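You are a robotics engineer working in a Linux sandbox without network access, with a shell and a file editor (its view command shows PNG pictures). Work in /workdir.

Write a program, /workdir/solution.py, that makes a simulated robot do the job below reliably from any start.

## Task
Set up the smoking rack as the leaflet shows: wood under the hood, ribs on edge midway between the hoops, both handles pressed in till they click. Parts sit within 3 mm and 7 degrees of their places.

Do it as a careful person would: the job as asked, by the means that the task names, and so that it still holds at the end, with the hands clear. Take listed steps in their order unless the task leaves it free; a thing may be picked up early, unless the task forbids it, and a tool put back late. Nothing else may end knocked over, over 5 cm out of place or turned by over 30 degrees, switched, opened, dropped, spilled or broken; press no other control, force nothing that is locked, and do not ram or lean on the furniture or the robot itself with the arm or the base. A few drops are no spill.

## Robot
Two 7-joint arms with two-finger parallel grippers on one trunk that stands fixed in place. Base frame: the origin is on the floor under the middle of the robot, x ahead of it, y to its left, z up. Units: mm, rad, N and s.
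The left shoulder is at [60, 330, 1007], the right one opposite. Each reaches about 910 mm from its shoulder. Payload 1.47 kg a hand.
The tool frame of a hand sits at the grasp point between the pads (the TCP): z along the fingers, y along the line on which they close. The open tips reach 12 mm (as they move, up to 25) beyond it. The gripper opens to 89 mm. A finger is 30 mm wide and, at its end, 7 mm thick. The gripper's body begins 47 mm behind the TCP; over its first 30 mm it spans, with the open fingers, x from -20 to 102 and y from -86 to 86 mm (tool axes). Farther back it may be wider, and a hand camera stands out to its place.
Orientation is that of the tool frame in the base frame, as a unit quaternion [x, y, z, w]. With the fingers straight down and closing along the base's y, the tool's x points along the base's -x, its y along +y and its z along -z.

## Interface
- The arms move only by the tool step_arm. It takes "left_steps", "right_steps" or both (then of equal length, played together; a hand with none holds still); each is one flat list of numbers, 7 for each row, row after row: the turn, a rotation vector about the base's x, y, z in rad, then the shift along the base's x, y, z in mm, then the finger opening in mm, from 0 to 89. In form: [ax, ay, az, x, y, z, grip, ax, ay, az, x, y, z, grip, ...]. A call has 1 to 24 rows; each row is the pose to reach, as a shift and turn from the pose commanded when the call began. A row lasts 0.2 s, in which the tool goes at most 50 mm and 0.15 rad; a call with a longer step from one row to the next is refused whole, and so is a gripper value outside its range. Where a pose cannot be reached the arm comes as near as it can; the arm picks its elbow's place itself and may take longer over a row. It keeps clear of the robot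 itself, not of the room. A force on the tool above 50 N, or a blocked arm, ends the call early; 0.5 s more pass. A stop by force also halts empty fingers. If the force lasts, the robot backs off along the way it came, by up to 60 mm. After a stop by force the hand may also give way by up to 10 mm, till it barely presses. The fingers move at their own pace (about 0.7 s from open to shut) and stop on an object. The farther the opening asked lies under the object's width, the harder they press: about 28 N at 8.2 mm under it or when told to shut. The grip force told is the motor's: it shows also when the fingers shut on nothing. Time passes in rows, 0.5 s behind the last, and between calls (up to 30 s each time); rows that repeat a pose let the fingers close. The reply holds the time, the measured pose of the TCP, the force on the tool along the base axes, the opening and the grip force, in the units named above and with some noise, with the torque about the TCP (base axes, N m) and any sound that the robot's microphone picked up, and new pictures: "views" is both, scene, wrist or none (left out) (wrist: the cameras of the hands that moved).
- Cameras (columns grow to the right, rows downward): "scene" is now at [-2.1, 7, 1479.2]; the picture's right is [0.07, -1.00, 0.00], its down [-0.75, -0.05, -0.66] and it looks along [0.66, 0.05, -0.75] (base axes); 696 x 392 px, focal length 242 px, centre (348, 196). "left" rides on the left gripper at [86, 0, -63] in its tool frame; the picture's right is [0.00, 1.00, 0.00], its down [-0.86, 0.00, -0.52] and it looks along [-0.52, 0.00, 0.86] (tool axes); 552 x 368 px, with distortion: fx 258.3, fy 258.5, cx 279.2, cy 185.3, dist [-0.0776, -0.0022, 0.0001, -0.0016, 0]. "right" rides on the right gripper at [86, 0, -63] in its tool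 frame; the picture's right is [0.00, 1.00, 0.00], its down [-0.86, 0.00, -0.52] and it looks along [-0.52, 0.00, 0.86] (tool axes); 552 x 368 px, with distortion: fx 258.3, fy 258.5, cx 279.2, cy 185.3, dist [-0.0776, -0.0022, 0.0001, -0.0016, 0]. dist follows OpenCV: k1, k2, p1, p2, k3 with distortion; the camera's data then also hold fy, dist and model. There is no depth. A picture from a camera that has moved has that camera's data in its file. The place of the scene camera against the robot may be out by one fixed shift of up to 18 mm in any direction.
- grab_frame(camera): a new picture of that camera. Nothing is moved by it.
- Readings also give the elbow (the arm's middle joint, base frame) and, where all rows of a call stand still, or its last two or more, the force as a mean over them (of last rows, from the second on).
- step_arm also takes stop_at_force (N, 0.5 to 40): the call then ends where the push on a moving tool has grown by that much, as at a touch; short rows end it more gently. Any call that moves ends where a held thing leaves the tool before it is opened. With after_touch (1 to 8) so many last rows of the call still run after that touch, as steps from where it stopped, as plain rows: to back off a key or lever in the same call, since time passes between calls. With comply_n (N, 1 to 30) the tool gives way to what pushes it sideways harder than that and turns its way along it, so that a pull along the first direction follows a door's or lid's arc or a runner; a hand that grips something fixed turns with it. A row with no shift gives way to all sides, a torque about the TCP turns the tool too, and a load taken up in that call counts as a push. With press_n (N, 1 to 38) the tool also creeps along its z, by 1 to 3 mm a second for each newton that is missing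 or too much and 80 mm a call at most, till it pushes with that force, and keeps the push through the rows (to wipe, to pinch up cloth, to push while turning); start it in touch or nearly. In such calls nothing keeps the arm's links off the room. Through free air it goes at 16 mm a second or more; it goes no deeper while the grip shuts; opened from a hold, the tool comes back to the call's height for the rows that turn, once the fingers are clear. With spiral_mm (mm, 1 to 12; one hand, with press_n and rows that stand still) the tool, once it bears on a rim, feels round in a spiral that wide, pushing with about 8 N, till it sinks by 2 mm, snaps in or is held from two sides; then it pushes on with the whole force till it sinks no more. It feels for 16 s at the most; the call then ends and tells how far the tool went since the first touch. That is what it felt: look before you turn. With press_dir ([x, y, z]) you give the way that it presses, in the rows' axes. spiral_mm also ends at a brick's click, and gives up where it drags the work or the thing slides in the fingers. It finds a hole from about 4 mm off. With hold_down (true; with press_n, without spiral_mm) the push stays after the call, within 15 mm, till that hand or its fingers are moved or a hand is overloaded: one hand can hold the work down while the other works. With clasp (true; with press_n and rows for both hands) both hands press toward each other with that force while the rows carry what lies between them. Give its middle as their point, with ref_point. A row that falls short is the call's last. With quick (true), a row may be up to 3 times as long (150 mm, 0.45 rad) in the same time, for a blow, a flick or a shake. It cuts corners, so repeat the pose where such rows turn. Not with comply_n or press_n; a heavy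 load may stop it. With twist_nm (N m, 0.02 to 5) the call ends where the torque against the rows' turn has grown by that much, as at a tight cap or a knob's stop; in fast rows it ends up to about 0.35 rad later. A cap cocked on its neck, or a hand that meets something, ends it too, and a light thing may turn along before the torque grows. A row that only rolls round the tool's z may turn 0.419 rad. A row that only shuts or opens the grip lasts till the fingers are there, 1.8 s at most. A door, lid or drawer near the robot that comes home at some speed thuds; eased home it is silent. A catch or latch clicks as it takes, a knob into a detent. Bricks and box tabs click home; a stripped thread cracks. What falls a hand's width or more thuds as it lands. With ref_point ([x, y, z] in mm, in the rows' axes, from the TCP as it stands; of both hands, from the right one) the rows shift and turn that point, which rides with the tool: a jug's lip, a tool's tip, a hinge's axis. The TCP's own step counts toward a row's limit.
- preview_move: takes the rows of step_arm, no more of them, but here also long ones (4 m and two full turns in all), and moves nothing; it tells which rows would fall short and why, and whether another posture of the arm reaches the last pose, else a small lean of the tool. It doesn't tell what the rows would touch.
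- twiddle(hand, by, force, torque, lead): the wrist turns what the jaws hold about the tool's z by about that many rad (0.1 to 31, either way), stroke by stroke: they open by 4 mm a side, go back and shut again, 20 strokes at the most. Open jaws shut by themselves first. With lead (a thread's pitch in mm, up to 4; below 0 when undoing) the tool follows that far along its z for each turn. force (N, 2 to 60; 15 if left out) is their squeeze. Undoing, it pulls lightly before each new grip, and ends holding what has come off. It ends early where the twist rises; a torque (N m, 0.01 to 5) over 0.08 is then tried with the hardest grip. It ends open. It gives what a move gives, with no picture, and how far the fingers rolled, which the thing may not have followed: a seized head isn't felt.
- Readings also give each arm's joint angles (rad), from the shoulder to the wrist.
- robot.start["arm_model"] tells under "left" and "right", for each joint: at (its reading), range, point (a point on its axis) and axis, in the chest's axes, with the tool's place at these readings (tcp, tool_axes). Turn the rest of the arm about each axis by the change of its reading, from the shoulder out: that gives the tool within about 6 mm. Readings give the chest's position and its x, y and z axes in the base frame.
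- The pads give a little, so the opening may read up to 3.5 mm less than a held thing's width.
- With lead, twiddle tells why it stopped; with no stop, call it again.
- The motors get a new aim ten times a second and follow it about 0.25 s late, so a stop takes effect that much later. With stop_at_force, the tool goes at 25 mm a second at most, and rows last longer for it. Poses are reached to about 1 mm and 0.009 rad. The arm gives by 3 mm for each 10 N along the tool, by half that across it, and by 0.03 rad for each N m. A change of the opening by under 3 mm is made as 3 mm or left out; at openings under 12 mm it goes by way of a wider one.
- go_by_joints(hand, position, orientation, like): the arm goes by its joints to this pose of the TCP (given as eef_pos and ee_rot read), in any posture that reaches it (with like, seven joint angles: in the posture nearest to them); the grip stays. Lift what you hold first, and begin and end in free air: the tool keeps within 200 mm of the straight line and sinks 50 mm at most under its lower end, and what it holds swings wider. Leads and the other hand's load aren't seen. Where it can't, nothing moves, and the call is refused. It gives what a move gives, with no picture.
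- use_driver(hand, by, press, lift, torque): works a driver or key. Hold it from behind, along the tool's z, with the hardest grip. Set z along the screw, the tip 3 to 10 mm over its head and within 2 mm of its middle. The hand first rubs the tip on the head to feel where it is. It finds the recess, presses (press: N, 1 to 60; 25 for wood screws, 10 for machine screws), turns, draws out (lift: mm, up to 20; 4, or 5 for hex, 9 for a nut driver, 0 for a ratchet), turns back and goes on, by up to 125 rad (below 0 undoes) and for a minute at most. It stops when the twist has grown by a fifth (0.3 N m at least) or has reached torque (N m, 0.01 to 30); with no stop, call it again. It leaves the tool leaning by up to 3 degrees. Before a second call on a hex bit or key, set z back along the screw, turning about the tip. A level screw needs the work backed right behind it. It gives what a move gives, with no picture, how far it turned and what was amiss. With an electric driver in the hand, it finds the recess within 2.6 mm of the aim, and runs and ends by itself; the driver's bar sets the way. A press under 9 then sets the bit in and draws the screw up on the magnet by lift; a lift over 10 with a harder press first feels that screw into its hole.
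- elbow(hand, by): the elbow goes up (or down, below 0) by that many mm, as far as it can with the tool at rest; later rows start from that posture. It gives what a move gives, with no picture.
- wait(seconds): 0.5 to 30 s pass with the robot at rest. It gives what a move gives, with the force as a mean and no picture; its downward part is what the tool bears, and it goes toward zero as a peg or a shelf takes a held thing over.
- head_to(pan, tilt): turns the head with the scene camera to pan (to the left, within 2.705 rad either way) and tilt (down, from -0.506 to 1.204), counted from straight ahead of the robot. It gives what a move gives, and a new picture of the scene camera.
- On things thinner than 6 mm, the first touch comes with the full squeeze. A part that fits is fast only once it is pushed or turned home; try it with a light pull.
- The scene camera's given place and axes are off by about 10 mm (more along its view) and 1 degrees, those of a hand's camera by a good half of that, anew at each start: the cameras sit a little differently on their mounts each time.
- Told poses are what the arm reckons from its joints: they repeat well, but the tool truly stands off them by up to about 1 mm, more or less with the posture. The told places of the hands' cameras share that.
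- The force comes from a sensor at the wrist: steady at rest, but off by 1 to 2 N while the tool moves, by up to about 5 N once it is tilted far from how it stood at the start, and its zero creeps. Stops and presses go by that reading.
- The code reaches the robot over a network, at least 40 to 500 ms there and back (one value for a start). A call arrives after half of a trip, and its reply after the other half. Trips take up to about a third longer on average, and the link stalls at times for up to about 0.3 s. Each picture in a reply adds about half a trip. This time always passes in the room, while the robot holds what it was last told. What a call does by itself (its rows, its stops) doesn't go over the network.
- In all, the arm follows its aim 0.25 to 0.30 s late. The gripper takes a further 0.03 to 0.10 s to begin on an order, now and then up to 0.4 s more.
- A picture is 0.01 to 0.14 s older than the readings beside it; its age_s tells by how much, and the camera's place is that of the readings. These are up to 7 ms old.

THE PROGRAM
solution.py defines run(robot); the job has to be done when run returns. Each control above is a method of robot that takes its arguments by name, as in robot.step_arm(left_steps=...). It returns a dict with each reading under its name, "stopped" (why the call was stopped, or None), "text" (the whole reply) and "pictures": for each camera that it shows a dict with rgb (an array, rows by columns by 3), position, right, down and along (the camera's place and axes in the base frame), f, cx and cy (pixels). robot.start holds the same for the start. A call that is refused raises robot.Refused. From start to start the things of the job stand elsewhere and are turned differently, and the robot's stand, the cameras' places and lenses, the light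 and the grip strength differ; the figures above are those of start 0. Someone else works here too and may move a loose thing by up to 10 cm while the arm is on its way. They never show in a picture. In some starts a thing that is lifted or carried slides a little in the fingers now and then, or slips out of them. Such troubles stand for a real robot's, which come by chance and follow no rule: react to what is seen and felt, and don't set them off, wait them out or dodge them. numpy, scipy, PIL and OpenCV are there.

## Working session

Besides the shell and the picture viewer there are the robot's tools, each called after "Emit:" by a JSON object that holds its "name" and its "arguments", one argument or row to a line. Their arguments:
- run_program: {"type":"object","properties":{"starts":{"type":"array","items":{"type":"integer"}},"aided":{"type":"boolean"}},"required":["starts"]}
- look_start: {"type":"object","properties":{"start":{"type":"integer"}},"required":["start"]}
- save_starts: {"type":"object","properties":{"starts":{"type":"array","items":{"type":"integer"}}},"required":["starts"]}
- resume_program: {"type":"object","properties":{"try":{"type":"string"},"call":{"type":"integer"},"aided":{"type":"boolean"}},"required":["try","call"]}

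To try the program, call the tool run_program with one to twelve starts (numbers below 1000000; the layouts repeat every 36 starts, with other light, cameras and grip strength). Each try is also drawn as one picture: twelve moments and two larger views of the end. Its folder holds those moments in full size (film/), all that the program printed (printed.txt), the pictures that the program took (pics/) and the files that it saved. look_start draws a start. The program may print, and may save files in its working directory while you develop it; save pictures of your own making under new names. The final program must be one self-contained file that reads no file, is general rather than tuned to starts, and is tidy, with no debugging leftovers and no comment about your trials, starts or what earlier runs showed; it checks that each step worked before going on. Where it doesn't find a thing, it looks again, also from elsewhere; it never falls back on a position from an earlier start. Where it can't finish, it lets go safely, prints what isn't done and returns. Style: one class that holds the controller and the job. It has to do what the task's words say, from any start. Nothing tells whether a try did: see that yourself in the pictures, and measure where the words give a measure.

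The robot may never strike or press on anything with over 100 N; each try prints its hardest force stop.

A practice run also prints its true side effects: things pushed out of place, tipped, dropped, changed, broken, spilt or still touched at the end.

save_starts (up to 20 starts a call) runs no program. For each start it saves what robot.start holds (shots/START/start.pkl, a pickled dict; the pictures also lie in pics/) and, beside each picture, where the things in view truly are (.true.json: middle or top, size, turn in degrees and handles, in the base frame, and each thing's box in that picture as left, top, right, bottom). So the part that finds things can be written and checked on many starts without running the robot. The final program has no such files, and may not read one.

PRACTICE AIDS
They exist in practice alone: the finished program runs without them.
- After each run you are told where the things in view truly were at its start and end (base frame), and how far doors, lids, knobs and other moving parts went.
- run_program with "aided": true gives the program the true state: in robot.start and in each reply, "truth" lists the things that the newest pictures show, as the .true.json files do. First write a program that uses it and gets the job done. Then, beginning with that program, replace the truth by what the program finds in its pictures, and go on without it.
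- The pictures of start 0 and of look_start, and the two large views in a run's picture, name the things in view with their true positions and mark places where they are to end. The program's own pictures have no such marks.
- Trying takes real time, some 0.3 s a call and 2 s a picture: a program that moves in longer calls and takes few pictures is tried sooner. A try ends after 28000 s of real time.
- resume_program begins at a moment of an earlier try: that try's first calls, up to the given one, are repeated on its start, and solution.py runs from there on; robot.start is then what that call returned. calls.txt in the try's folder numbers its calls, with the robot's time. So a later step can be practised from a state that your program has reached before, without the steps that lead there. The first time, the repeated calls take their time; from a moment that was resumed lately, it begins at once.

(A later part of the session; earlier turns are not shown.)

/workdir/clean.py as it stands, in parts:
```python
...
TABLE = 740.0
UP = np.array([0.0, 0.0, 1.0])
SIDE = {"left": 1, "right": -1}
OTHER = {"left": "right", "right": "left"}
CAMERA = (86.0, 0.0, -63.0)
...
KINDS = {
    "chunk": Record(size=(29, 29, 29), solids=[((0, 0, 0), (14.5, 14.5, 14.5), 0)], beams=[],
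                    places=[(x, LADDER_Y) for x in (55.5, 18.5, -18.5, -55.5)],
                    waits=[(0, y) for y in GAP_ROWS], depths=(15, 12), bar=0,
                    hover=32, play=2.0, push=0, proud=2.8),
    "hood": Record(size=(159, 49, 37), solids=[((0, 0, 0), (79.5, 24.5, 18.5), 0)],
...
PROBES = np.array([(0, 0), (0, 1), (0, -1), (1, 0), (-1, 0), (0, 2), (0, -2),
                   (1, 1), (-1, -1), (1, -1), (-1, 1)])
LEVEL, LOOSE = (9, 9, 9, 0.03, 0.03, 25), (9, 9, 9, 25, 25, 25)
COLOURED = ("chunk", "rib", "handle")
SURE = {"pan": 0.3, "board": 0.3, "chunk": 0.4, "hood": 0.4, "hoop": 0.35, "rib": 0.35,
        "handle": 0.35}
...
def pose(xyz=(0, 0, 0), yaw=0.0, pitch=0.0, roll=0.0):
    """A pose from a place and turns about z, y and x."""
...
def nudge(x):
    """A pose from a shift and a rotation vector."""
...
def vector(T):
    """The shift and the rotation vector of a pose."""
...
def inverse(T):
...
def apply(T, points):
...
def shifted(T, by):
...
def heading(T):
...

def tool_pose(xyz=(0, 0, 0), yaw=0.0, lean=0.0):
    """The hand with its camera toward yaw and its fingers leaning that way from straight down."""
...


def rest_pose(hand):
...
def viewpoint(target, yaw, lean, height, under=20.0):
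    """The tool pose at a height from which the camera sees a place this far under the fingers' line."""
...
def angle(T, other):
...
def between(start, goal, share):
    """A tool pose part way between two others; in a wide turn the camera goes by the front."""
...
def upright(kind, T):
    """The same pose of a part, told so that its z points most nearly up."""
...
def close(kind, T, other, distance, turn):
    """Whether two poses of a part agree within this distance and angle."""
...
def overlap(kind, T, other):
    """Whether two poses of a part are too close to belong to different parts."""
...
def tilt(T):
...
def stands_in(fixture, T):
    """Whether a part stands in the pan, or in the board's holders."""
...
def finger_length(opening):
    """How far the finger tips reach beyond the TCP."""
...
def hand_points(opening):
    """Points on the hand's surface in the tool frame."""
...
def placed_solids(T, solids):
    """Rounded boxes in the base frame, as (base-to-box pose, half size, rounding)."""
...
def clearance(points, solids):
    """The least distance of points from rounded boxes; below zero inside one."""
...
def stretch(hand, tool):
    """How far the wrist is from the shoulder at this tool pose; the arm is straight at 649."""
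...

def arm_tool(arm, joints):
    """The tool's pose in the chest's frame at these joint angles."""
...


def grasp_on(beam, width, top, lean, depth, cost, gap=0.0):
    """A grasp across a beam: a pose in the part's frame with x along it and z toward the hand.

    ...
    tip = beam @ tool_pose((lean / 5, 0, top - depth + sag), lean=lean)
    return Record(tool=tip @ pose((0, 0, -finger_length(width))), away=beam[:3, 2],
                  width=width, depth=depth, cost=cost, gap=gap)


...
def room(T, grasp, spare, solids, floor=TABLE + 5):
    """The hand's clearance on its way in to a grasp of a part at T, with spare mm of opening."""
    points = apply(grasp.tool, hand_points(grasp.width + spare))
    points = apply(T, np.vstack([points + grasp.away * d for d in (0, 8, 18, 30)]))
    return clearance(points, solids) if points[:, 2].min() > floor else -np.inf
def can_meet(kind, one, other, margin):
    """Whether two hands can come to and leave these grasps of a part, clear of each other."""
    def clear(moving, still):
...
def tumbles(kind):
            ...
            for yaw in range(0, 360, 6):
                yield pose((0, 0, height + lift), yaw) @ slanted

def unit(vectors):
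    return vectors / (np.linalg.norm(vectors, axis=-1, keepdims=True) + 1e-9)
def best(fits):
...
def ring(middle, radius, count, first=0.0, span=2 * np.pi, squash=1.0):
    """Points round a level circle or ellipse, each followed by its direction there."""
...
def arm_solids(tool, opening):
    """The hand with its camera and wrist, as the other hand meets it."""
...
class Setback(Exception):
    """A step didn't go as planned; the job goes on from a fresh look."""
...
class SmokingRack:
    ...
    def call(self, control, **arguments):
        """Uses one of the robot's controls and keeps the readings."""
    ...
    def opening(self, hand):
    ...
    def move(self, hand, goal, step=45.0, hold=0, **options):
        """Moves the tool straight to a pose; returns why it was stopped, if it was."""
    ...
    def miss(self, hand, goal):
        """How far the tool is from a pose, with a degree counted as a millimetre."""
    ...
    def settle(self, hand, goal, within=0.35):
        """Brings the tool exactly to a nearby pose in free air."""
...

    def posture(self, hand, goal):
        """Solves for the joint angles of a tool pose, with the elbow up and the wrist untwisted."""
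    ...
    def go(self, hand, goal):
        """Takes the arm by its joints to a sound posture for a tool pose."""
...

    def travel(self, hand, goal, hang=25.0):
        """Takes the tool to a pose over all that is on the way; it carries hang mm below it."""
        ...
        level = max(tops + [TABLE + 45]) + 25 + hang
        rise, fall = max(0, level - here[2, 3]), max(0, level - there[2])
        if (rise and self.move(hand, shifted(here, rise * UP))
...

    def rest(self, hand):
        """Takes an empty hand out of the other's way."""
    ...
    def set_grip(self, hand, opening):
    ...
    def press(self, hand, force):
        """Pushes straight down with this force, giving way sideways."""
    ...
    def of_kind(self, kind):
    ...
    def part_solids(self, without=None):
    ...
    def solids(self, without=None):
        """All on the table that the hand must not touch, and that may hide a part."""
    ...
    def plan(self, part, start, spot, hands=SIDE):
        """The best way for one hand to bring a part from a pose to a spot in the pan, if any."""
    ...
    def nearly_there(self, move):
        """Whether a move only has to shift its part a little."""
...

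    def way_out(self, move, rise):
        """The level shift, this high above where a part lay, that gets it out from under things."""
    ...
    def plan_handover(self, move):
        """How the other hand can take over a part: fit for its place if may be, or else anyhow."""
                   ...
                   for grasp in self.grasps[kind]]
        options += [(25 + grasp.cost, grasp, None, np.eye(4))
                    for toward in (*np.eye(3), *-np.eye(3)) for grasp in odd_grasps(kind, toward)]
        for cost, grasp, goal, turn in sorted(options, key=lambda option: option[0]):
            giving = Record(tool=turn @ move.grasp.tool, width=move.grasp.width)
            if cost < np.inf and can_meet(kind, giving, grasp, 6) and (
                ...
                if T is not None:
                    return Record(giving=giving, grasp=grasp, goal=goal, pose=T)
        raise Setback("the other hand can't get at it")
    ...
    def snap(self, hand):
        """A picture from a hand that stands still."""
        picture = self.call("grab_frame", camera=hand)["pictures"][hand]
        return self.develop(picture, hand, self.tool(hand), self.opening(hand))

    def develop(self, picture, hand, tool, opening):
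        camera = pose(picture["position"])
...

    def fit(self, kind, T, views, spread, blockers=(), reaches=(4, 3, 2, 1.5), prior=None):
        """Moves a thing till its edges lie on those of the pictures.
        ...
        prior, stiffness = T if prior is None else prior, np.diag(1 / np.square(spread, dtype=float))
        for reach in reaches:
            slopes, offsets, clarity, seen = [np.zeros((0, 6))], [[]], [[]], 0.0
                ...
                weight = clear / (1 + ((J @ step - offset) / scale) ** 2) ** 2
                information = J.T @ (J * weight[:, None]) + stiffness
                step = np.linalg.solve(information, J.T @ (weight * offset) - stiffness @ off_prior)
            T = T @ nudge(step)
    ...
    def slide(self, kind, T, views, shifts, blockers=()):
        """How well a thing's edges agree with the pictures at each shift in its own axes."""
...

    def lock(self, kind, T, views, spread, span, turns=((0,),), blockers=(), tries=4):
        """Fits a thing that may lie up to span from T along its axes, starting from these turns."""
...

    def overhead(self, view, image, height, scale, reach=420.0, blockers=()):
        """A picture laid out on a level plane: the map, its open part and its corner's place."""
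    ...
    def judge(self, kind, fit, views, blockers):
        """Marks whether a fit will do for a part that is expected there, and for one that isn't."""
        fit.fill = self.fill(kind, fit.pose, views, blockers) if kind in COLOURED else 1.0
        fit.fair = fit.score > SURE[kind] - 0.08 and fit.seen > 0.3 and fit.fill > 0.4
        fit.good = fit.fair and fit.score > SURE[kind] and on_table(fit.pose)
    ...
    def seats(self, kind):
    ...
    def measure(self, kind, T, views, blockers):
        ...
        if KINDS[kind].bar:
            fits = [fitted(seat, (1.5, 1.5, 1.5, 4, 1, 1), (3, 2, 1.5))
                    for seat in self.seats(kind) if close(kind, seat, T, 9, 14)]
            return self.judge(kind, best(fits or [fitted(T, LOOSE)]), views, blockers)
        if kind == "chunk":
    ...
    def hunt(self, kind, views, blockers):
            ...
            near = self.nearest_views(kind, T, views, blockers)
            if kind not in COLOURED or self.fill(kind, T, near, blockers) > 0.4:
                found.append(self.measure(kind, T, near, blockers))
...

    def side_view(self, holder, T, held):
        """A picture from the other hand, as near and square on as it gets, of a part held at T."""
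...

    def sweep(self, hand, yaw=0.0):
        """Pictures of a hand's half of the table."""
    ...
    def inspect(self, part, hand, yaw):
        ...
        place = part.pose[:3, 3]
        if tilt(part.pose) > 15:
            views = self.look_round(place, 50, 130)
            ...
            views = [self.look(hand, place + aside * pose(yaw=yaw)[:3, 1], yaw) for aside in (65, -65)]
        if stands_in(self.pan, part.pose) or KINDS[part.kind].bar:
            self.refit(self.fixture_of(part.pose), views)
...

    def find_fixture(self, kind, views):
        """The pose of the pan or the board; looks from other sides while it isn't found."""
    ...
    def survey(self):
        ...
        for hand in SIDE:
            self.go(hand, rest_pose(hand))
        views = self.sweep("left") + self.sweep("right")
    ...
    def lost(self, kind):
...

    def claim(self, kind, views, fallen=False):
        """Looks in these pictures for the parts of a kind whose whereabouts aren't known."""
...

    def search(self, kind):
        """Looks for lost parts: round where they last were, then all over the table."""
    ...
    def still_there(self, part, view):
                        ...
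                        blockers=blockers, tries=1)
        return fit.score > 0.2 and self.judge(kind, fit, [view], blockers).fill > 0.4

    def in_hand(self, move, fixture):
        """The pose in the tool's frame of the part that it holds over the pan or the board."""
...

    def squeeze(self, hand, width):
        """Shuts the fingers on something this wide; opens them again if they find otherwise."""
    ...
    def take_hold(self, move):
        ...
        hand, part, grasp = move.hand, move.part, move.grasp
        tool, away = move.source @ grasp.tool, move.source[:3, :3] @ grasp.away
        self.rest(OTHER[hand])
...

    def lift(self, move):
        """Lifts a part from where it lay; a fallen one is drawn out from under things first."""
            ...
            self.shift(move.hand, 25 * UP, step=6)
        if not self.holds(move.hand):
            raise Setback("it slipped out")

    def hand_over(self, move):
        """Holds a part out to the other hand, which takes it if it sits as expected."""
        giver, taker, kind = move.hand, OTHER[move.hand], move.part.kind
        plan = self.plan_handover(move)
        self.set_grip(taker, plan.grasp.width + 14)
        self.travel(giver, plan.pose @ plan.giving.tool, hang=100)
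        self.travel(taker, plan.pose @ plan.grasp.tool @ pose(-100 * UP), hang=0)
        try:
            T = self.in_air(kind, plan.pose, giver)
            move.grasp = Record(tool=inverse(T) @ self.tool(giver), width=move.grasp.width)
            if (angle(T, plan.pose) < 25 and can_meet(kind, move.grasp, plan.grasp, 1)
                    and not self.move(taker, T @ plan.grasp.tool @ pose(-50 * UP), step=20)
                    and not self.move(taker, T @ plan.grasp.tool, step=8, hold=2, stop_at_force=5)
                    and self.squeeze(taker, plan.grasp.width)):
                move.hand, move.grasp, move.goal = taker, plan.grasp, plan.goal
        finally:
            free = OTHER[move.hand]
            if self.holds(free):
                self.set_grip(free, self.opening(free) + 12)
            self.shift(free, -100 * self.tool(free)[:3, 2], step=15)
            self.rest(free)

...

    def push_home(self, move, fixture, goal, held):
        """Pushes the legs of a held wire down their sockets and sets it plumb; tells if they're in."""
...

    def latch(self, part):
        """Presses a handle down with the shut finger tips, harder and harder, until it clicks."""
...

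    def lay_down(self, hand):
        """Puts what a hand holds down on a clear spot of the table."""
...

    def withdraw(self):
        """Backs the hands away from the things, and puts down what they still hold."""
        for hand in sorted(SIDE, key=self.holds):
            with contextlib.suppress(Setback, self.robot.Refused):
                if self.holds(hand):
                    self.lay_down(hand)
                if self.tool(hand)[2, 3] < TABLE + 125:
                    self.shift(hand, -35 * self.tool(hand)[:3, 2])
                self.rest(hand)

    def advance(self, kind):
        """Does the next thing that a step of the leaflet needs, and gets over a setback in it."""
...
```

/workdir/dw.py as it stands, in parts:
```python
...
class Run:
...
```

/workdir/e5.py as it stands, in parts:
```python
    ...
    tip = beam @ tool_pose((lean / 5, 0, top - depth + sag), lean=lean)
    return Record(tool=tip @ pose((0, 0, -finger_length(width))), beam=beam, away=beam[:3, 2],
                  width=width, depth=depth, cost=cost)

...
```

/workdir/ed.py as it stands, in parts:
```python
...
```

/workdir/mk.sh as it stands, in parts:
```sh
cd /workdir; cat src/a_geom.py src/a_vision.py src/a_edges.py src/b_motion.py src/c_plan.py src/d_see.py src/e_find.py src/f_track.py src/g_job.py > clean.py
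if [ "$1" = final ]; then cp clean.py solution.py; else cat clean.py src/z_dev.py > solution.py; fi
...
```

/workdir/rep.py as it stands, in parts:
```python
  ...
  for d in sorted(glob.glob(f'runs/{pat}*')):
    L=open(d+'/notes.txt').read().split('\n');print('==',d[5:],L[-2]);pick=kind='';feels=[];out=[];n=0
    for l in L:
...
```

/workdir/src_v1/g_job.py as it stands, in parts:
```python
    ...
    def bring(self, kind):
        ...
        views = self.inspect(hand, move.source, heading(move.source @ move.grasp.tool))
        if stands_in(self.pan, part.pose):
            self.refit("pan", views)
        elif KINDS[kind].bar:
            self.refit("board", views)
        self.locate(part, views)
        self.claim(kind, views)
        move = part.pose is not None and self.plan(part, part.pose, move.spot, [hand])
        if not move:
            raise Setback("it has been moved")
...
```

```bash
cd /workdir && rm -rf src_v3 && cp -r src src_v3 && cat > e9.py <<'E'
from ed import *
# geometry
sub('a_geom','''Record(tool=tip @ pose((0, 0, -finger_length(width))), away=beam[:3, 2],
                  width=width, depth=depth, cost=cost, gap=gap)''','''Record(tool=tip @ pose((0, 0, -finger_length(width))), beam=beam,
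                  width=width, depth=depth, cost=cost, gap=gap)''')
sub('a_geom','points + grasp.away * d for','points + grasp.beam[:3, 2] * d for')
sub('a_geom','''def tool_pose(''','''def stiffness(spread, pivot):
    """How a thing resists shifts and turns in its own axes if it gives by spread at a pivot."""
    give = np.array([vector(inverse(pivot) @ nudge(x) @ pivot) for x in np.eye(6)]) / spread
    return give @ give.T


def tool_pose(''')
sub('a_geom','''                yield pose((0, 0, height + lift), yaw) @ slanted
''','''                yield pose((0, 0, height + lift), yaw) @ slanted

''')
sub('a_geom','COLOURED = ("chunk", "rib", "handle")','COLOURED, FILLED = ("chunk", "rib", "handle"), 0.25')
sub('a_geom','UP = np.array([0.0, 0.0, 1.0])','UP, ORIGIN = np.array([0.0, 0.0, 1.0]), np.eye(4)')
cut('a_geom','def arm_tool(','def grasp_on(','')
# motion
cut('b_motion','    def posture(','    def travel(','''    def tool_at(self, hand, joints):
        """The tool's pose at these joint angles."""
        arm, T = self.robot.start["arm_model"][hand], pose(self.state["chest position"])
        for axis, point, change in zip(arm["axis"], arm["point"], np.subtract(joints, arm["at"])):
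            turn = nudge(np.r_[0, 0, 0, np.degrees(change) * np.array(axis)])
            T = T @ shifted(turn, point - apply(turn, point))
        tool = pose(arm["tcp"])
        tool[:3, :3] = np.array(arm["tool_axes"]).T
        return T @ tool

    def posture(self, hand, goal, near=None):
        """Solves for the joints at a tool pose: elbow up and wrist untwisted, or else near these."""
        arm = self.robot.start["arm_model"][hand]
        low, high = np.array(arm["range"]).T
        weights = np.r_[1, 1, 1, 0.5, 0.5, 0.5, [40] * 7]
        if near is None:
            x, y, _ = goal[:3, 3] - self.state["chest position"] - arm["point"][1]
            near = (np.arctan2(y, x) * arm["axis"][0][2], 0.5, 0, 1.7, 0, 1.2, 0)
            weights = (1, 1, 1, 4, 4, 4, 0, 0, 4, 0, 2, 0, 0)
        return least_squares(
            lambda q: np.r_[vector(inverse(goal) @ self.tool_at(hand, q)), q - near] * weights,
            np.clip(near, low, high), bounds=(low, high), max_nfev=40)

    def swing(self, hand, goal, joints, splits=3):
        """Goes by the joints; in stages where the tool would sag or the arm can't do it at once."""
        way = np.linspace(self.state[hand + "_joint angles"], joints, 9)
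        heights = [self.tool_at(hand, q)[2, 3] for q in way]
        if not splits or min(heights) > min(heights[0], heights[-1]) - 10:
            with contextlib.suppress(self.robot.Refused):
                return self.call("go_by_joints", hand=hand, position=goal[:3, 3].tolist(),
                                 orientation=Rotation.from_matrix(goal[:3, :3]).as_quat().tolist(),
                                 like=joints.tolist())["stopped"]
        if not splits:
            return self.move(hand, goal)
        midway = self.posture(hand, between(self.tool(hand), goal, 0.5), way[4]).x
        return (self.swing(hand, self.tool_at(hand, midway), midway, splits - 1)
                or self.swing(hand, goal, joints, splits - 1))

''')
cut('b_motion','        rise, fall = max(','    def rest(','''        start, end = (shifted(T, max(0, level - T[2, 3]) * UP) for T in (here, goal))
        if (self.miss(hand, start) > 2 and self.move(hand, start)
                or self.swing(hand, end, self.posture(hand, end).x)
                or self.miss(hand, goal) > 2 and self.move(hand, goal, hold=1)):
            raise Setback("the arm was stopped on its way")

''')
# planning
sub('c_plan','giving = Record(tool=turn @ move.grasp.tool, width','giving = Record(tool=turn @ inverse(move.held), width')
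sub('c_plan','Record(giving=giving, grasp=grasp, goal=goal, pose=T)','Record(turn=turn, grasp=grasp, goal=goal, pose=T)')
sub('c_plan','(25 + grasp.cost, grasp, None, np.eye(4))','(25 + grasp.cost, grasp, None, ORIGIN)')
sub('c_plan','''    def way_out(''','''    def can_put(self, move):
        """Whether a part, as it sits in the fingers now, can be brought into its place."""
        hold = Record(tool=inverse(move.held), width=move.grasp.width, beam=ORIGIN)
        T = shifted(self.pan @ move.goal, move.grasp.gap * UP)
        return (angle(hold.tool, move.grasp.tool) < 22 and room(T, hold, 6, self.solids()) > -4
                and stretch(move.hand, T @ hold.tool) < 645)

    def way_out(''')
# seeing
cut('d_see','        return self.develop(picture','    def develop(','''        view, other = self.develop(picture, hand, self.tool(hand), self.opening(hand)), OTHER[hand]
        if self.miss(other, rest_pose(other)) > 20:
            view.fingers += arm_solids(self.tool(other), self.opening(other))
        return view

''')
cut('d_see','    def fit(','        for reach in reaches','''    def fit(self, kind, T, views, spread, blockers=(), reaches=(4, 3, 2, 1.5), prior=None,
            pivot=ORIGIN):
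        """Moves a thing till its edges lie on those of the pictures.

        spread tells how far it may shift and turn from prior, at a pivot in its frame. The result
        has the pose, its information matrix, the share of edges found and how much was in view.
        """
        prior, spring = T if prior is None else prior, stiffness(spread, pivot)
''')
sub('d_see','J * weight[:, None]) + stiffness','J * weight[:, None]) + spring')
sub('d_see','- stiffness @ off_prior','- spring @ off_prior')
cut('d_see','    def lock(','    def overhead(','''    def lock(self, kind, T, views, spread, span, turns=((0,),), blockers=(), tries=4, pivot=ORIGIN):
        """Fits a thing that may have shifted by up to span from T, and turned thus, at a pivot."""
        xs, ys, zs = (np.linspace(-reach, reach, 2 * round(reach / step) + 1)
                      for reach, step in zip(span, (1.5, 1.5, 3)))
        grid, starts = np.array([(x, y, z) for z in zs for x in xs for y in ys]), []
        for angles in turns:
            turn = pivot @ pose((0, 0, 0), *angles) @ inverse(pivot)
            shifts = grid @ pivot[:3, :3].T @ turn[:3, :3]
            scores = self.slide(kind, T @ turn, views, shifts, blockers)
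            starts += [(score.max(), T @ turn @ pose(shift[score.argmax()]))
                       for score, shift in zip(np.split(scores, len(zs)), np.split(shifts, len(zs)))]
        starts.sort(key=lambda start: -start[0])
        return best(self.fit(kind, start, views, spread, blockers, (3, 2, 2, 1.5, 1.5), T, pivot)
                    for _, start in starts[:tries])

''')
sub('e_find','fit.fill > 0.4','fit.fill > FILLED')
sub('e_find','blockers) > 0.4:','blockers) > FILLED:')
sub('e_find','''            fits = [fitted(seat, (1.5, 1.5, 1.5, 4, 1, 1), (3, 2, 1.5))
                    for seat in self.seats(kind) if close(kind, seat, T, 9, 14)]
''','''            feet, leans = pose(-KINDS[kind].size[2] / 2 * UP), np.outer(np.arange(-9, 10, 1.5), UP)
            fits = [self.lock(kind, home, views, (1, 0.7, 1.5, 4, 1, 1), (1.5, 0, 3), leans, blockers,
                              8, feet) for home in self.seats(kind) if close(kind, home, T, 9, 14)]
''')
# tracking
cut('f_track','    def side_view(','    def sweep(','''    def side_view(self, move, slant):
        """A picture of a part held over the pan, from the other hand and this far off square on."""
        hand, T = OTHER[move.hand], self.tool(move.hand) @ move.held
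        holder = arm_solids(self.tool(move.hand), self.opening(move.hand))
        load = placed_solids(T, KINDS[move.part.kind].solids)
        square = np.degrees(np.arctan2(abs(T[1, 1]), -SIDE[hand] * T[0, 1] * np.sign(T[1, 1])))
        ways = sorted(itertools.product(range(0, 100, 10), range(90, 270, 25)),
                      key=lambda way: way[1] + 0.1 * (way[0] + slant - square) ** 2)
        for yaw, height in ways:
            spot = viewpoint(T[:3, 3], -SIDE[hand] * yaw, 62, height, 10)
            points = apply(spot, hand_points(89))
            if (stretch(hand, spot) < 615 and clearance(points, self.solids() + load) > 22
                    and clearance(points, holder) > 45):
                if self.miss(hand, spot) > 30:
                    self.travel(hand, spot)
                break
        if self.grip[hand] < 89:
            self.set_grip(hand, 89)
        view = self.snap(hand)
        pan = self.lock("pan", self.pan, [view], (2, 2, 1, 0.03, 0.03, 0.3), (3, 3, 0),
                        blockers=self.part_solids() + load, tries=1)
        if pan.score > SURE["pan"]:
            view.told = self.pan @ inverse(pan.pose) @ view.told
        return view

    def facing_view(self, hand, goal, aside):
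        """A picture of a part that is held out to a hand, from beside its way in to a grasp."""
        holder = arm_solids(self.tool(OTHER[hand]), self.opening(OTHER[hand]))
        for back in (100, 125, 150):
            spot = goal @ pose(roll=aside / 2) @ pose((0, aside, -back))
            if clearance(apply(spot, hand_points(self.grip[hand])), holder) > 25:
                if self.move(hand, spot, hold=2):
                    raise Setback("the hand met something")
                break
        return self.snap(hand)

''')
sub('f_track','if tilt(part.pose) > 15:','if tilt(part.pose) > 15 and KINDS[part.kind].beams:')
cut('f_track','        if stands_in(self.pan, part.pose) or','    def find_fixture(','''        if stands_in(self.pan, part.pose):
            self.refit("pan", views)
        elif KINDS[part.kind].bar:
            self.refit("board", views)
        self.locate(part, views)
        return views

''')
sub('f_track','''            self.go(hand, rest_pose(hand))''','''            self.rest(hand)''')
cut('f_track','    def claim(','    def search(','''    def adopt(self, kind, fits):
        """Gives the poses of the best of these fits to the lost parts of a kind."""
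        for fit in sorted(fits, key=merit, reverse=True):
            known = [part.pose for part in self.of_kind(kind) if part.pose is not None]
            if self.lost(kind) and fit.good and not any(overlap(kind, fit.pose, T) for T in known):
                self.lost(kind)[0].pose = fit.pose

    def claim(self, kind, views, fallen=False):
        """Looks in these pictures for the parts of a kind whose whereabouts aren't known."""
        fits = self.hunt(kind, views, self.solids()) if self.lost(kind) else []
        self.adopt(kind, [fit for fit in fits if fit.score > 0.55 and KINDS[kind].bar])
        if fallen and KINDS[kind].beams and self.lost(kind):
            fits += sorted(self.hunt_fallen(kind, views, self.solids()), key=merit)[-1:]
        self.adopt(kind, fits)

''')
sub('f_track','fit.score > 0.2 and self.judge(kind, fit, [view], blockers).fill > 0.4','fit.score > 0.16 and self.judge(kind, fit, [view], blockers).fill > FILLED')
cut('f_track','    def in_hand(',None,'''    def gauge(self, move, views):
        """Measures how a held part has slid, swung or, if it's round, rolled between the pads."""
        kind, tool, beam = move.part.kind, self.tool(move.hand), move.grasp.beam
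        spec, blockers = KINDS[kind], self.solids()
        rolls, give = (range(-72, 73, 6), 20) if spec.bar else ([0], 1)
        kept = self.fit(kind, tool @ move.held, views, (0.7, 0.05, 0.7, 0.05 * give, 0.5, 0.05),
                        blockers, (2, 1.5), pivot=beam)
        slid = self.lock(kind, tool @ inverse(move.grasp.tool), views, (4, 0.05, 6, 0.1 * give, 3, 0.05),
                         (spec.size[0] / 4, 0, 15), itertools.product([0], range(-28, 29, 4), rolls),
                         blockers, 8, beam)
        move.held = inverse(tool) @ (slid if slid.score > max(kept.score + 0.08, 0.28) else kept).pose

    def in_hand(self, move):
        """Measures the pan anew, and the part that a hand holds over it."""
        self.check_hold(move.hand)
        load = placed_solids(self.tool(move.hand) @ move.held, KINDS[move.part.kind].solids)
        self.refit("pan", [self.snap(move.hand)], load)
        slants = (45, 0) if KINDS[move.part.kind].bar else (0,)
        self.gauge(move, [self.side_view(move, slant) for slant in slants])
''')
# job
sub('g_job','''    def squeeze(''','''    def check_hold(self, hand):
        if not self.holds(hand):
            raise Setback("it slipped out")

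    def squeeze(''')
cut('g_job','        tool, away = move.source @','    def lift(','''        tool, away = move.source @ grasp.tool, (move.source @ grasp.beam)[:3, 2]
        self.rest(OTHER[hand])
        self.set_grip(hand, grasp.width + move.spare)
        self.travel(hand, shifted(tool, 50 * away))
        for standoff in [grasp.depth + 10] if move.fallen else [grasp.depth + 8, 0]:
            goal = shifted(tool, standoff * away)
            if self.move(hand, goal, step=8, hold=2, stop_at_force=5):
                raise Setback("the fingers met something on the way in")
            self.settle(hand, goal, 0.6)
            if part.failures < 3 and not move.fallen and not self.still_there(part, self.snap(hand)):
                raise Setback("it isn't where it was seen")
        if move.fallen:
            self.shift(hand, -(standoff + 4) * away, step=1.5, stop_at_force=3)
        part.pose = part.spot = None
        move.held = inverse(grasp.tool)
        self.sounds.clear()
        if not self.squeeze(hand, grasp.width):
            raise Setback("the fingers didn't close on it squarely")

''')
sub('g_job','''        if not self.holds(move.hand):
            raise Setback("it slipped out")

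    def hand_over''','''        self.check_hold(move.hand)

    def hand_over''')
cut('g_job','        plan = self.plan_handover(move)','        finally:','''        plan = self.plan_handover(move)
        self.rest(taker)
        self.set_grip(taker, plan.grasp.width + 14)
        self.travel(giver, plan.pose @ plan.turn @ inverse(move.held), hang=100)
        self.travel(taker, plan.pose @ plan.grasp.tool @ pose(-100 * UP), hang=0)
        try:
            self.check_hold(giver)
            views = [self.facing_view(taker, plan.pose @ plan.grasp.tool, aside) for aside in (-35, 35)]
            self.gauge(move, views + [self.snap(giver)])
            hold = Record(tool=plan.turn @ inverse(move.held), width=move.grasp.width)
            T = self.tool(giver) @ inverse(hold.tool)
            if (angle(T, plan.pose) < 25 and can_meet(kind, hold, plan.grasp, 1)
                    and not self.move(taker, T @ plan.grasp.tool @ pose(-80 * UP), step=20)
                    and not self.move(taker, T @ plan.grasp.tool, step=8, hold=2, stop_at_force=5)
                    and self.squeeze(taker, plan.grasp.width)):
                move.hand, move.grasp, move.goal = taker, plan.grasp, plan.goal
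                move.held = inverse(plan.grasp.tool)
''')
cut('g_job','    def push_home(','    def latch(','''    def push_home(self, move):
        """Pushes the legs of a held wire down their sockets and sets it plumb; tells if they're in."""
        hand, spec, held = move.hand, KINDS[move.part.kind], move.held
        for force in (spec.push, 1.7 * spec.push):
            if (self.tool(hand) @ held - self.pan @ move.goal)[2, 3] > -6:
                self.press(hand, force)
        self.press(hand, 1)
        self.in_hand(move)
        home = self.pan @ move.goal
        seen, felt = (inverse(home) @ self.tool(hand) @ T for T in (move.held, held))
        top, feet = apply(seen, np.outer((0.5, -0.5), spec.size[2] * UP))
        if np.abs(feet[:2]).max() > 5 or min(seen[2, 3], felt[2, 3] + 1) > spec.proud:
            return False
        self.shift(hand, -np.clip(top[1], -4, 4) * home[:3, 1], step=2)
        return True

    def put(self, move):
        """Carries the held part over its place and feels for the way in, unless it sits askew."""
        hand, grasp, spec = move.hand, move.grasp, KINDS[move.part.kind]
        self.travel(hand, shifted(self.pan @ move.goal @ grasp.tool, spec.hover * UP),
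                    hang=110 if move.fallen else grasp.tool[2, 3] + spec.size[2] / 2 + 10)
        for x, y in (PROBES[:5].repeat(2, axis=0) if spec.bar else PROBES) * spec.play:
            self.in_hand(move)
            if not self.can_put(move):
                return False
            gap = np.clip(grasp.gap + (grasp.tool @ move.held)[2, 3], 0, grasp.gap)
            aim = self.pan @ move.goal @ pose((x, y, gap)) @ inverse(move.held)
            above = (self.tool(hand) @ move.held - aim @ move.held)[2, 3]
            if self.feel_down(hand, aim, above) > (12.5 if spec.bar else 6):
                self.shift(hand, 8 * UP)
            elif not spec.bar or self.push_home(move):
                return True
            else:
                self.shift(hand, (aim[2, 3] + 28 - self.tool(hand)[2, 3]) * UP, step=6)
        raise Setback("it doesn't go in")

    def correct(self, move):
        """Shifts a held part that stands nearly in its place right into it; tells if that worked."""
        if KINDS[move.part.kind].bar:
            return self.push_home(move)
        aim = self.pan @ move.goal @ move.grasp.tool
        height = self.tool(move.hand)[2, 3] - aim[2, 3] + 2
        self.shift(move.hand, 2 * UP)
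        self.move(move.hand, shifted(aim, height * UP), step=2)
        return self.feel_down(move.hand, aim, height) < 5

    def deliver(self, move):
        """Gets a part that has been gripped into its place, from hand to hand if need be."""
        if self.nearly_there(move) and self.correct(move):
            return
        self.lift(move)
        for _ in range(6):
            if move.goal is not None and self.put(move):
                return
            self.hand_over(move)
        raise Setback("the hands get no proper hold of it")

    def lay_down(self, move):
        """Puts a held part down on a clear spot of the table, and lets go once it touches."""
        hand = move.hand
        spots = [(x, y * SIDE[hand], TABLE + 15) for x in (600, 560) for y in range(0, 600, 50)]
        spot = max(spots, key=lambda spot: min(clearance(ring(spot, 45, 12)[:, :3], self.solids()), 40))
        T = upright("chunk", tool_pose(spot, lean=28) @ move.held)
        level = pose(spot, heading(T)) @ inverse(T) @ tool_pose(spot, lean=28)
        with contextlib.suppress(Setback):
            self.rest(OTHER[hand])
            self.travel(hand, shifted(level, 100 * UP), hang=100)
        self.shift(hand, (TABLE + 20 - self.tool(hand)[2, 3]) * UP, step=6, stop_at_force=4)
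        self.set_grip(hand, self.opening(hand) + 12)

    def carry(self, move):
        """Makes a move. A part that doesn't get to its place is put down on the table."""
        self.take_hold(move)
        try:
            self.deliver(move)
            self.check_hold(move.hand)
        except (Setback, self.robot.Refused):
            if self.holds(move.hand):
                self.lay_down(move)
            move.part.last = self.tool(move.hand)[:3, 3]
            raise
        self.set_grip(move.hand, max(14, move.grasp.width + 6))
        move.part.pose = self.pan @ move.goal
        move.part.clicked |= "snap" in self.sounds
        self.shift(move.hand, 45 * (move.part.pose @ move.grasp.beam)[:3, 2])

''')
cut('g_job','    def lay_down(self, hand)','    def advance(','''    def withdraw(self):
        """Backs the hands away from the things."""
        for hand in SIDE:
            with contextlib.suppress(Setback, self.robot.Refused):
                if self.tool(hand)[2, 3] < TABLE + 125:
                    self.shift(hand, -35 * self.tool(hand)[:3, 2])
                self.rest(hand)

''')
E
python3 e9.py && sh mk.sh final
```

```text
1729 solution.py
```

```bash
cd /workdir && python3 - <<'E'
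from ed import *
sub('g_job','PROBES[:5].repeat(2, axis=0) if','PROBES[:7, ::-1] if')
sub('f_track','np.degrees(np.arctan2(abs(T[1, 1]), -SIDE[hand] * T[0, 1] * np.sign(T[1, 1])))','(90 - SIDE[hand] * heading(T)) % 180')
E
cat > t21.py <<'E'
from dw import *
for run in ('021_start108','021_start109','021_start110','021_start111'):
    R=Run(run);seen=set()
    for n in R.tagged('in_hand'):
        p=R.by[n]
        if 'side_view' in p['tag'] or not p['move']: continue
        i,g,h=p['move'];S=R.at(n);part=S.parts[i]
        if not KINDS[part.kind].bar or (i,h) in seen: continue
        seen.add((i,h));o=OTHER[h];tools={h:p['tool'],o:rest_pose(o)}
        S.tool=lambda hand:tools[hand];S.opening=lambda hand:p['open'] if hand==h else 89
        def travel(hand,goal): tools[hand]=goal;raise StopIteration
        S.travel=travel;m=Record(hand=h,held=inverse(g),part=part);T=p['tool']@m.held;out=[]
        for sl in (0,45):
            tools[o]=rest_pose(o)
            try: S.side_view(m,sl)
            except StopIteration: pass
            except AttributeError: out.append('none');continue
            e=apply(inverse(T),apply(tools[o],CAMERA));out.append('az %.0f el %.0f d %.0f'%(np.degrees(np.arctan2(abs(e[0]),abs(e[1]))),np.degrees(np.arcsin(unit(e)[2])),np.linalg.norm(e)))
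        print(run,n,part.kind,h,T[:3,3],out)
E
python3 t21.py
```

```text
021_start108 448 hoop left [699.7  33.  805.5] ['az 6 el 38 d 252', 'az 46 el 38 d 211']
021_start108 550 hoop left [695.6  77.5 805.4] ['az 6 el 38 d 252', 'az 46 el 38 d 211']
021_start108 642 hoop right [690.7 120.2 806. ] ['az 4 el 38 d 210', 'az 34 el 38 d 210']
021_start108 736 hoop right [685.4 164.3 805.8] ['az 4 el 38 d 211', 'az 34 el 38 d 211']
021_start108 796 hoop right [681.1 206.3 806.4] ['az 5 el 38 d 210', 'az 45 el 38 d 210']
021_start109 300 hoop left [ 706.1 -119.6  807.6] ['az 0 el 38 d 248', 'az 40 el 38 d 248']
021_start109 388 hoop left [706.6 -75.1 806.5] ['az 0 el 38 d 250', 'az 40 el 38 d 210']
021_start109 465 hoop left [705.8 -30.7 806.5] ['az 0 el 38 d 250', 'az 40 el 38 d 209']
021_start109 530 hoop left [704.4  13.1 806.9] ['az 0 el 38 d 249', 'az 50 el 38 d 249']
021_start109 615 hoop right [702.5  57.1 805.4] ['az 0 el 38 d 211', 'az 40 el 38 d 211']
021_start109 992 handle left [ 675.9 -120.5  897.3] ['az 4 el 43 d 184', 'az 44 el 35 d 225']
021_start110 338 hoop right [ 680.3 -223.8  807.1] ['az 11 el 39 d 209', 'az 31 el 39 d 209']
021_start110 388 hoop left [ 687.9 -178.6  805.7] ['az 1 el 38 d 251', 'az 39 el 38 d 211']
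021_start110 436 hoop left [ 692.8 -137.6  804.2] ['az 1 el 38 d 254', 'az 39 el 38 d 213']
021_start110 484 hoop left [704.5 -93.8 805.4] ['az 1 el 37 d 252', 'az 39 el 38 d 211']
021_start110 574 hoop right [705.1 -91.5 806.7] ['az 11 el 38 d 209', 'az 41 el 38 d 209']
021_start110 620 hoop left [713.6 -51.5 807.2] ['az 9 el 38 d 208', 'az 29 el 38 d 249']
021_start110 1259 handle right [ 674.  -252.5  826.5] ['az 10 el 38 d 218', 'az 40 el 38 d 218']
021_start110 1325 handle left [663.9  40.9 923.6] ['az 27 el 64 d 304', 'az 27 el 64 d 304']
021_start111 366 hoop right [678.5 -54.1 806. ] ['az 1 el 38 d 210', 'az 41 el 38 d 210']
021_start111 415 hoop left [679.9  -9.4 806. ] ['az 1 el 38 d 251', 'az 49 el 38 d 210']
021_start111 460 hoop left [680.5  34.7 806.4] ['az 1 el 38 d 250', 'az 49 el 38 d 210']
021_start111 503 hoop left [680.5  76.5 806.1] ['az 1 el 38 d 251', 'az 49 el 38 d 210']
021_start111 605 hoop right [681.6 120.9 805.3] ['az 1 el 38 d 211', 'az 41 el 38 d 211']
021_start111 1051 handle right [677.9 -86.3 824.9] ['az 1 el 38 d 220', 'az 41 el 38 d 220']
```

```bash
cd /workdir && cat > t22.py <<'E'
from dw import *
E=[]
for run in sys.argv[1:]:
    R=Run(run);ns=[p['n'] for p in R.log]
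    import re
    for l in open(R.dir+'/notes.txt'):
        m=re.match(r'\s*locate\[(\d+)\] (2|bring|check) (hoop|handle) ([\d.]+) \S+ \S+ (.*)',l)
        if not m: continue
        n=int(m[1]);kind=m[3];V=[R.view(n),R.view(ns[ns.index(n)+1])];S=R.at(V[1].n)
        if ns.index(n)+2<len(ns): q=R.by[ns[ns.index(n)+2]];S.pan=q['pan'];S.board=q['board']
        tg=np.mean([ (lambda c:c[:3,3]+0)(v.told) for v in V],0)
        # target: seat nearest to the aim of the views
        a=np.mean([apply(v.tool,CAMERA)+ (lambda s:s*(775-apply(v.tool,CAMERA)[2])/s[2])((v.tool@pose(pitch=-20))[:3,2]) for v in V],0)
        T=min(S.seats(kind),key=lambda T:np.linalg.norm(T[:2,3]-a[:2]))
        part=min([q for q in S.of_kind(kind) if q.pose is not None],key=lambda q:np.linalg.norm((q.pose-T)[:3,3]))
        t0=time.time();f=S.measure(kind,T,V,S.solids(part));tr=V[0].truth+V[1].truth;t=near(kind,f.pose,tr)
        if t is None or np.linalg.norm((t.pose-T)[:3,3])>12: print(run,n,kind,'EMPTY %.2f'%f.score,m[4]);continue
        d=(f.pose-t.pose)[:3,3];E.append([kind=='hoop',*d,tilt(f.pose)-t.tilt,f.score,float(m[4])])
        if np.abs(d).max()>2.2 or abs(E[-1][4])>2.5 or f.score<.45: print(run,n,kind,'%.2f'%f.score,err(kind,f.pose,tr),'old',m[4],m[5][:34],'%.1fs'%(time.time()-t0))
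E=np.array(E);np.set_printoptions(precision=2)
for k in(1,0): print(len(E[E[:,0]==k]),E[E[:,0]==k].mean(0),E[E[:,0]==k].std(0))
E
python3 t22.py 021_start108 021_start109 021_start110 021_start111 020_start102 020_start76 020_start79 020_start80 020_start77
```

```text
021_start109 278 hoop 0.50 [-1.1 -0.2 -2.8] y0.3 t1/0 old 0.49 [-0.   1.  -1.1] y0 t2/0   0.1s
021_start109 447 hoop 0.50 [ 0.3 -0.5 -2.3] y0.7 t1/0 old 0.49 [ 0.4 -0.2 -1.6] y0 t1/0   0.1s
021_start109 509 hoop 0.51 [ 0.2  0.  -2.6] y0.7 t1/0 old 0.49 [ 0.2  0.3 -2. ] y0 t1/0   0.1s
021_start109 863 handle EMPTY 0.64 0.63
021_start110 364 hoop 0.44 [-1.2 -0.7 -2.3] y0.5 t1/0 old 0.47 [ 0.   0.1 -1.7] y0 t1/0   0.1s
021_start110 414 hoop 0.48 [-1.  -1.3 -2.3] y0.5 t1/0 old 0.48 [-0.9 -0.7 -1.7] y0 t1/0   0.1s
021_start110 514 hoop EMPTY 0.34 0.19
021_start110 601 hoop 0.49 [-0.2 -0.8 -2.2] y0.8 t1/0 old 0.49 [-0.1 -0.2 -2.1] y1 t2/0   0.1s
021_start110 825 hoop EMPTY 0.20 0.13
021_start110 1134 handle EMPTY 0.58 0.58
021_start111 298 hoop 0.56 [-0.9 -0.5 -3.1] y0.1 t1/0 old 0.49 [-1.1  0.  -1.5] y-0 t1/0   0.1s
021_start111 393 hoop 0.52 [-1.3 -0.7 -2.6] y0.2 t1/0 old 0.51 [-1.5 -0.4 -2.5] y0 t1/0   0.1s
021_start111 441 hoop 0.52 [-0.9 -0.6 -2.9] y0.1 t1/0 old 0.49 [-1.3 -0.2 -1.2] y-1 t0/0   0.1s
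021_start111 485 hoop 0.55 [-1.4 -0.6 -2.3] y0.5 t1/0 old 0.52 [-1.4 -0.4 -1.1] y0 t0/0   0.1s
021_start111 531 hoop 0.58 [-0.6 -0.5 -2.5] y0.2 t1/0 old 0.56 [-0.6  0.1 -2.1] y0 t2/0   0.1s
021_start111 828 handle EMPTY 0.58 0.57
021_start111 1116 handle EMPTY 0.17 0.19
020_start102 379 hoop EMPTY 0.30 0.49
020_start102 469 hoop 0.52 [ 0.5 -1.  -2.2] y-0.4 t1/0 old 0.50 [ 0.4 -1.  -1.7] y-1 t0/0   0.1s
020_start102 580 hoop 0.55 [-0.  -1.2 -2.5] y-0.2 t4/5 old 0.32 [ 0.  -2.1  0.3] y-0 t6/5  BAD 0.1s
020_start76 357 hoop 0.52 [-3.7 -1.  -0.2] y-0.6 t0/0 old 0.47 [-2.7 -0.4 -0.1] y-1 t2/0   0.1s
020_start79 354 hoop 0.58 [-0.6 -2.  -2.3] y0.1 t1/0 old 0.54 [-0.6 -1.8 -1.5] y-0 t1/0   0.1s
020_start79 439 hoop 0.69 [-1.1 -2.2 -1.4] y0.4 t0/0 old 0.69 [-1.2 -2.1 -1.4] y0 t0/0 [ 0.1  0. 0.1s
020_start79 445 hoop 0.64 [-0.4 -2.  -2.3] y0.1 t1/0 old 0.62 [-0.5 -1.6 -0.8] y-0 t1/0   0.1s
020_start80 259 hoop 0.51 [-0.5 -0.  -2.9] y-0.5 t1/0 old 0.50 [-0.5 -0.1 -1.5] y-0 t1/0   0.1s
020_start80 297 hoop 0.59 [-0.2 -1.4 -5.1] y0.3 t4/2 old 0.52 [-0.5 -0.9  2.5] y0 t3/2 [ 0.2 -1. 0.1s
020_start80 340 hoop 0.55 [ 0.  -0.6 -2.7] y0.6 t1/1 old 0.56 [-0.4 -0.8 -0.4] y0 t1/2   0.1s
020_start80 340 hoop 0.55 [ 0.  -0.6 -2.7] y0.6 t1/1 old 0.55 [ 0.1 -1.  -0.6] y1 t2/1 [-0.2 -1. 0.1s
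020_start80 434 hoop 0.52 [-1.9 -0.7 -2.6] y-0.5 t1/0 old 0.50 [-1.   0.3 -0.7] y-0 t1/0   0.1s
020_start77 262 hoop 0.57 [-0.8  0.3 -2.7] y0.1 t1/0 old 0.54 [-0.8  0.7 -1.8] y-0 t1/0   0.1s
020_start77 391 hoop 0.56 [-0.9  0.1 -2.7] y-0.3 t1/0 old 0.57 [-0.9  0.2 -2.7] y-0 t1/0   0.1s
124 [ 1.   -0.43 -0.3  -1.09  0.21  0.63  0.61] [0.   0.71 0.82 0.93 0.61 0.07 0.1 ]
10 [ 0.   -0.37 -0.22 -0.16  0.32  0.62  0.52] [0.   0.54 0.79 0.45 0.41 0.05 0.16]
```

```bash
cd /workdir && python3 - <<'E'
from ed import *
sub('e_find','''            fits = [self.lock(kind, home, views, (1, 0.7, 1.5, 4, 1, 1), (1.5, 0, 3), leans, blockers,
                              8, feet) for home in self.seats(kind) if close(kind, home, T, 9, 14)]
''','''            fits = [self.lock(kind, shifted(home, 3 * UP), views, (1, 0.7, 2, 4, 1, 1), (0, 0, 3), leans,
                              blockers, 6, feet)
                    for home in self.seats(kind) if close(kind, home, T, 9, 14)]
''')
E
python3 t22.py 021_start108 021_start109 021_start110 021_start111 020_start102 020_start76 020_start79 020_start80 020_start77 | cut -c1-120 | tail -22
cat > t23.py <<'E'
from dw import *
import re
for run in sys.argv[1:]:
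    R=Run(run);ns=[p['n'] for p in R.log]
    sv=[p['n'] for p in R.log if 'survey' in p['tag']];S=R.at(ns[len(sv)]);V=[R.view(n) for n in sv[:10]+sv[10:15:2]+sv[15:20:2]];tr=[t for v in V for t in v.truth]
    for q in S.parts: q.pose=None
    o=[]
    for kind in('handle','hoop'):
        F=S.hunt(kind,V,S.solids());o.append(np.array([f.score for f in F]).round(2).tolist());S.adopt(kind,F)
    print(run,*o)
    em=[]
    for l in open(R.dir+'/notes.txt'):
        m=re.match(r'\s*locate\[(\d+)\] (2|bring|check) (hoop|handle) ',l)
        if not m: continue
        n=int(m[1]);kind=m[3];V=[R.view(n),R.view(ns[ns.index(n)+1])];S=R.at(V[1].n);tr=V[0].truth+V[1].truth
        for T in S.seats(kind):
            t=near(kind,T,tr)
            if kind=='hoop' and (t is None or np.linalg.norm((t.pose-T)[:3,3])>8):
                f=S.measure(kind,T,V,S.solids())
                if f.seen>.3: em.append((round(f.score,2),round(f.seen,1)))
    print('   empty',np.array(sorted(em)[::-1][:6]).tolist())
E
python3 t23.py 021_start108 021_start109 021_start110 021_start111 020_start102 020_start76 020_start79 020_start80 020_start77 020_start107
```

```text
021_start109 863 handle EMPTY 0.64 0.63
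021_start110 514 hoop EMPTY 0.34 0.19
021_start110 825 hoop EMPTY 0.18 0.13
021_start110 1134 handle EMPTY 0.57 0.58
021_start111 393 hoop 0.52 [-1.7 -0.6 -2.5] y0.2 t1/0 old 0.51 [-1.5 -0.4 -2.5] y0 t1/0   0.1s
021_start111 828 handle EMPTY 0.58 0.57
021_start111 1116 handle EMPTY 0.15 0.19
020_start102 379 hoop EMPTY 0.30 0.49
020_start102 580 hoop 0.55 [-0.  -1.2 -2.5] y-0.2 t4/5 old 0.32 [ 0.  -2.1  0.3] y-0 t6/5  BAD 0.1s
020_start79 439 hoop 0.68 [-1.1 -2.2 -1.4] y0.4 t0/0 old 0.69 [-1.2 -2.1 -1.4] y0 t0/0 [ 0.1  0. 0.1s
020_start80 297 hoop 0.57 [-0.5 -0.9 -2.3] y0.1 t2/2 old 0.52 [-0.5 -0.9  2.5] y0 t3/2 [ 0.2 -1. 0.1s
020_start77 391 hoop 0.56 [-0.9  0.1 -2.7] y-0.2 t1/0 old 0.57 [-0.9  0.2 -2.7] y-0 t1/0   0.1s
124 [ 1.   -0.39 -0.27 -0.77  0.11  0.62  0.61] [0.   0.65 0.79 0.63 0.52 0.08 0.1 ]
10 [ 0.   -0.36 -0.23 -0.13  0.32  0.62  0.52] [0.   0.54 0.79 0.46 0.42 0.05 0.16]
021_start108 [0.64, 0.67, 0.16, 0.12] [0.63, 0.66, 0.57, 0.59, 0.53, 0.32, 0.18, 0.21, 0.23, 0.16]
   empty [[0.36, 0.9], [0.34, 1.7], [0.33, 1.4], [0.33, 1.1], [0.3, 1.8], [0.29, 1.9]]
021_start109 [0.57, 0.57, 0.12, 0.11] [0.56, 0.54, 0.47, 0.62, 0.56, 0.32, 0.2, 0.24, 0.19, 0.24]
   empty [[0.37, 1.0], [0.33, 1.8], [0.33, 1.3], [0.32, 1.8], [0.3, 1.8], [0.29, 1.7]]
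021_start110 [0.48, 0.46, 0.12, 0.16] [0.44, 0.43, 0.5, 0.55, 0.47, 0.36, 0.18, 0.18, 0.18, 0.25]
   empty [[0.38, 1.1], [0.36, 1.5], [0.36, 1.2], [0.35, 1.7], [0.31, 1.7], [0.31, 1.5]]
021_start111 [0.54, 0.51, 0.14, 0.17] [0.45, 0.53, 0.54, 0.59, 0.51, 0.37, 0.21, 0.21, 0.22, 0.21]
   empty [[0.41, 1.0], [0.34, 1.6], [0.33, 1.6], [0.3, 1.6], [0.27, 1.8], [0.26, 1.8]]
020_start102 [0.58, 0.56, 0.13, 0.12] [0.61, 0.56, 0.48, 0.53, 0.53, 0.34, 0.17, 0.23, 0.25, 0.15]
   empty [[0.4, 0.9], [0.39, 1.5], [0.38, 0.9], [0.36, 1.7], [0.36, 1.5], [0.35, 1.3]]
020_start76 [0.57, 0.56, 0.15, 0.11] [0.5, 0.49, 0.46, 0.57, 0.59, 0.34, 0.18, 0.19, 0.2, 0.12]
   empty [[0.4, 1.1], [0.38, 1.4], [0.34, 1.7], [0.34, 1.7], [0.29, 1.8], [0.29, 1.8]]
020_start79 [0.66, 0.66, 0.17, 0.12] [0.63, 0.61, 0.62, 0.66, 0.72, 0.3, 0.22, 0.21, 0.22, 0.17]
   empty [[0.37, 1.8], [0.37, 1.6], [0.36, 1.6], [0.35, 1.8], [0.35, 0.9], [0.34, 1.2]]
020_start80 [0.6, 0.59, 0.11, 0.17] [0.57, 0.6, 0.53, 0.55, 0.61, 0.36, 0.21, 0.2, 0.19, 0.18]
   empty [[0.39, 0.9], [0.38, 1.7], [0.38, 1.7], [0.38, 1.5], [0.3, 1.7], [0.3, 1.7]]
020_start77 [0.62, 0.69, 0.19, 0.13] [0.6, 0.63, 0.61, 0.62, 0.56, 0.34, 0.18, 0.2, 0.22, 0.24]
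   empty [[0.4, 1.6], [0.39, 1.6], [0.37, 1.1], [0.35, 1.5], [0.34, 1.8], [0.34, 1.8]]
020_start107 [0.52, 0.58, 0.13, 0.19] [0.56, 0.53, 0.61, 0.52, 0.54, 0.32, 0.19, 0.21, 0.25, 0.16]
   empty [[0.4, 0.9], [0.3, 1.8], [0.23, 1.8], [0.23, 1.2], [0.2, 1.7], [0.19, 1.7]]
```

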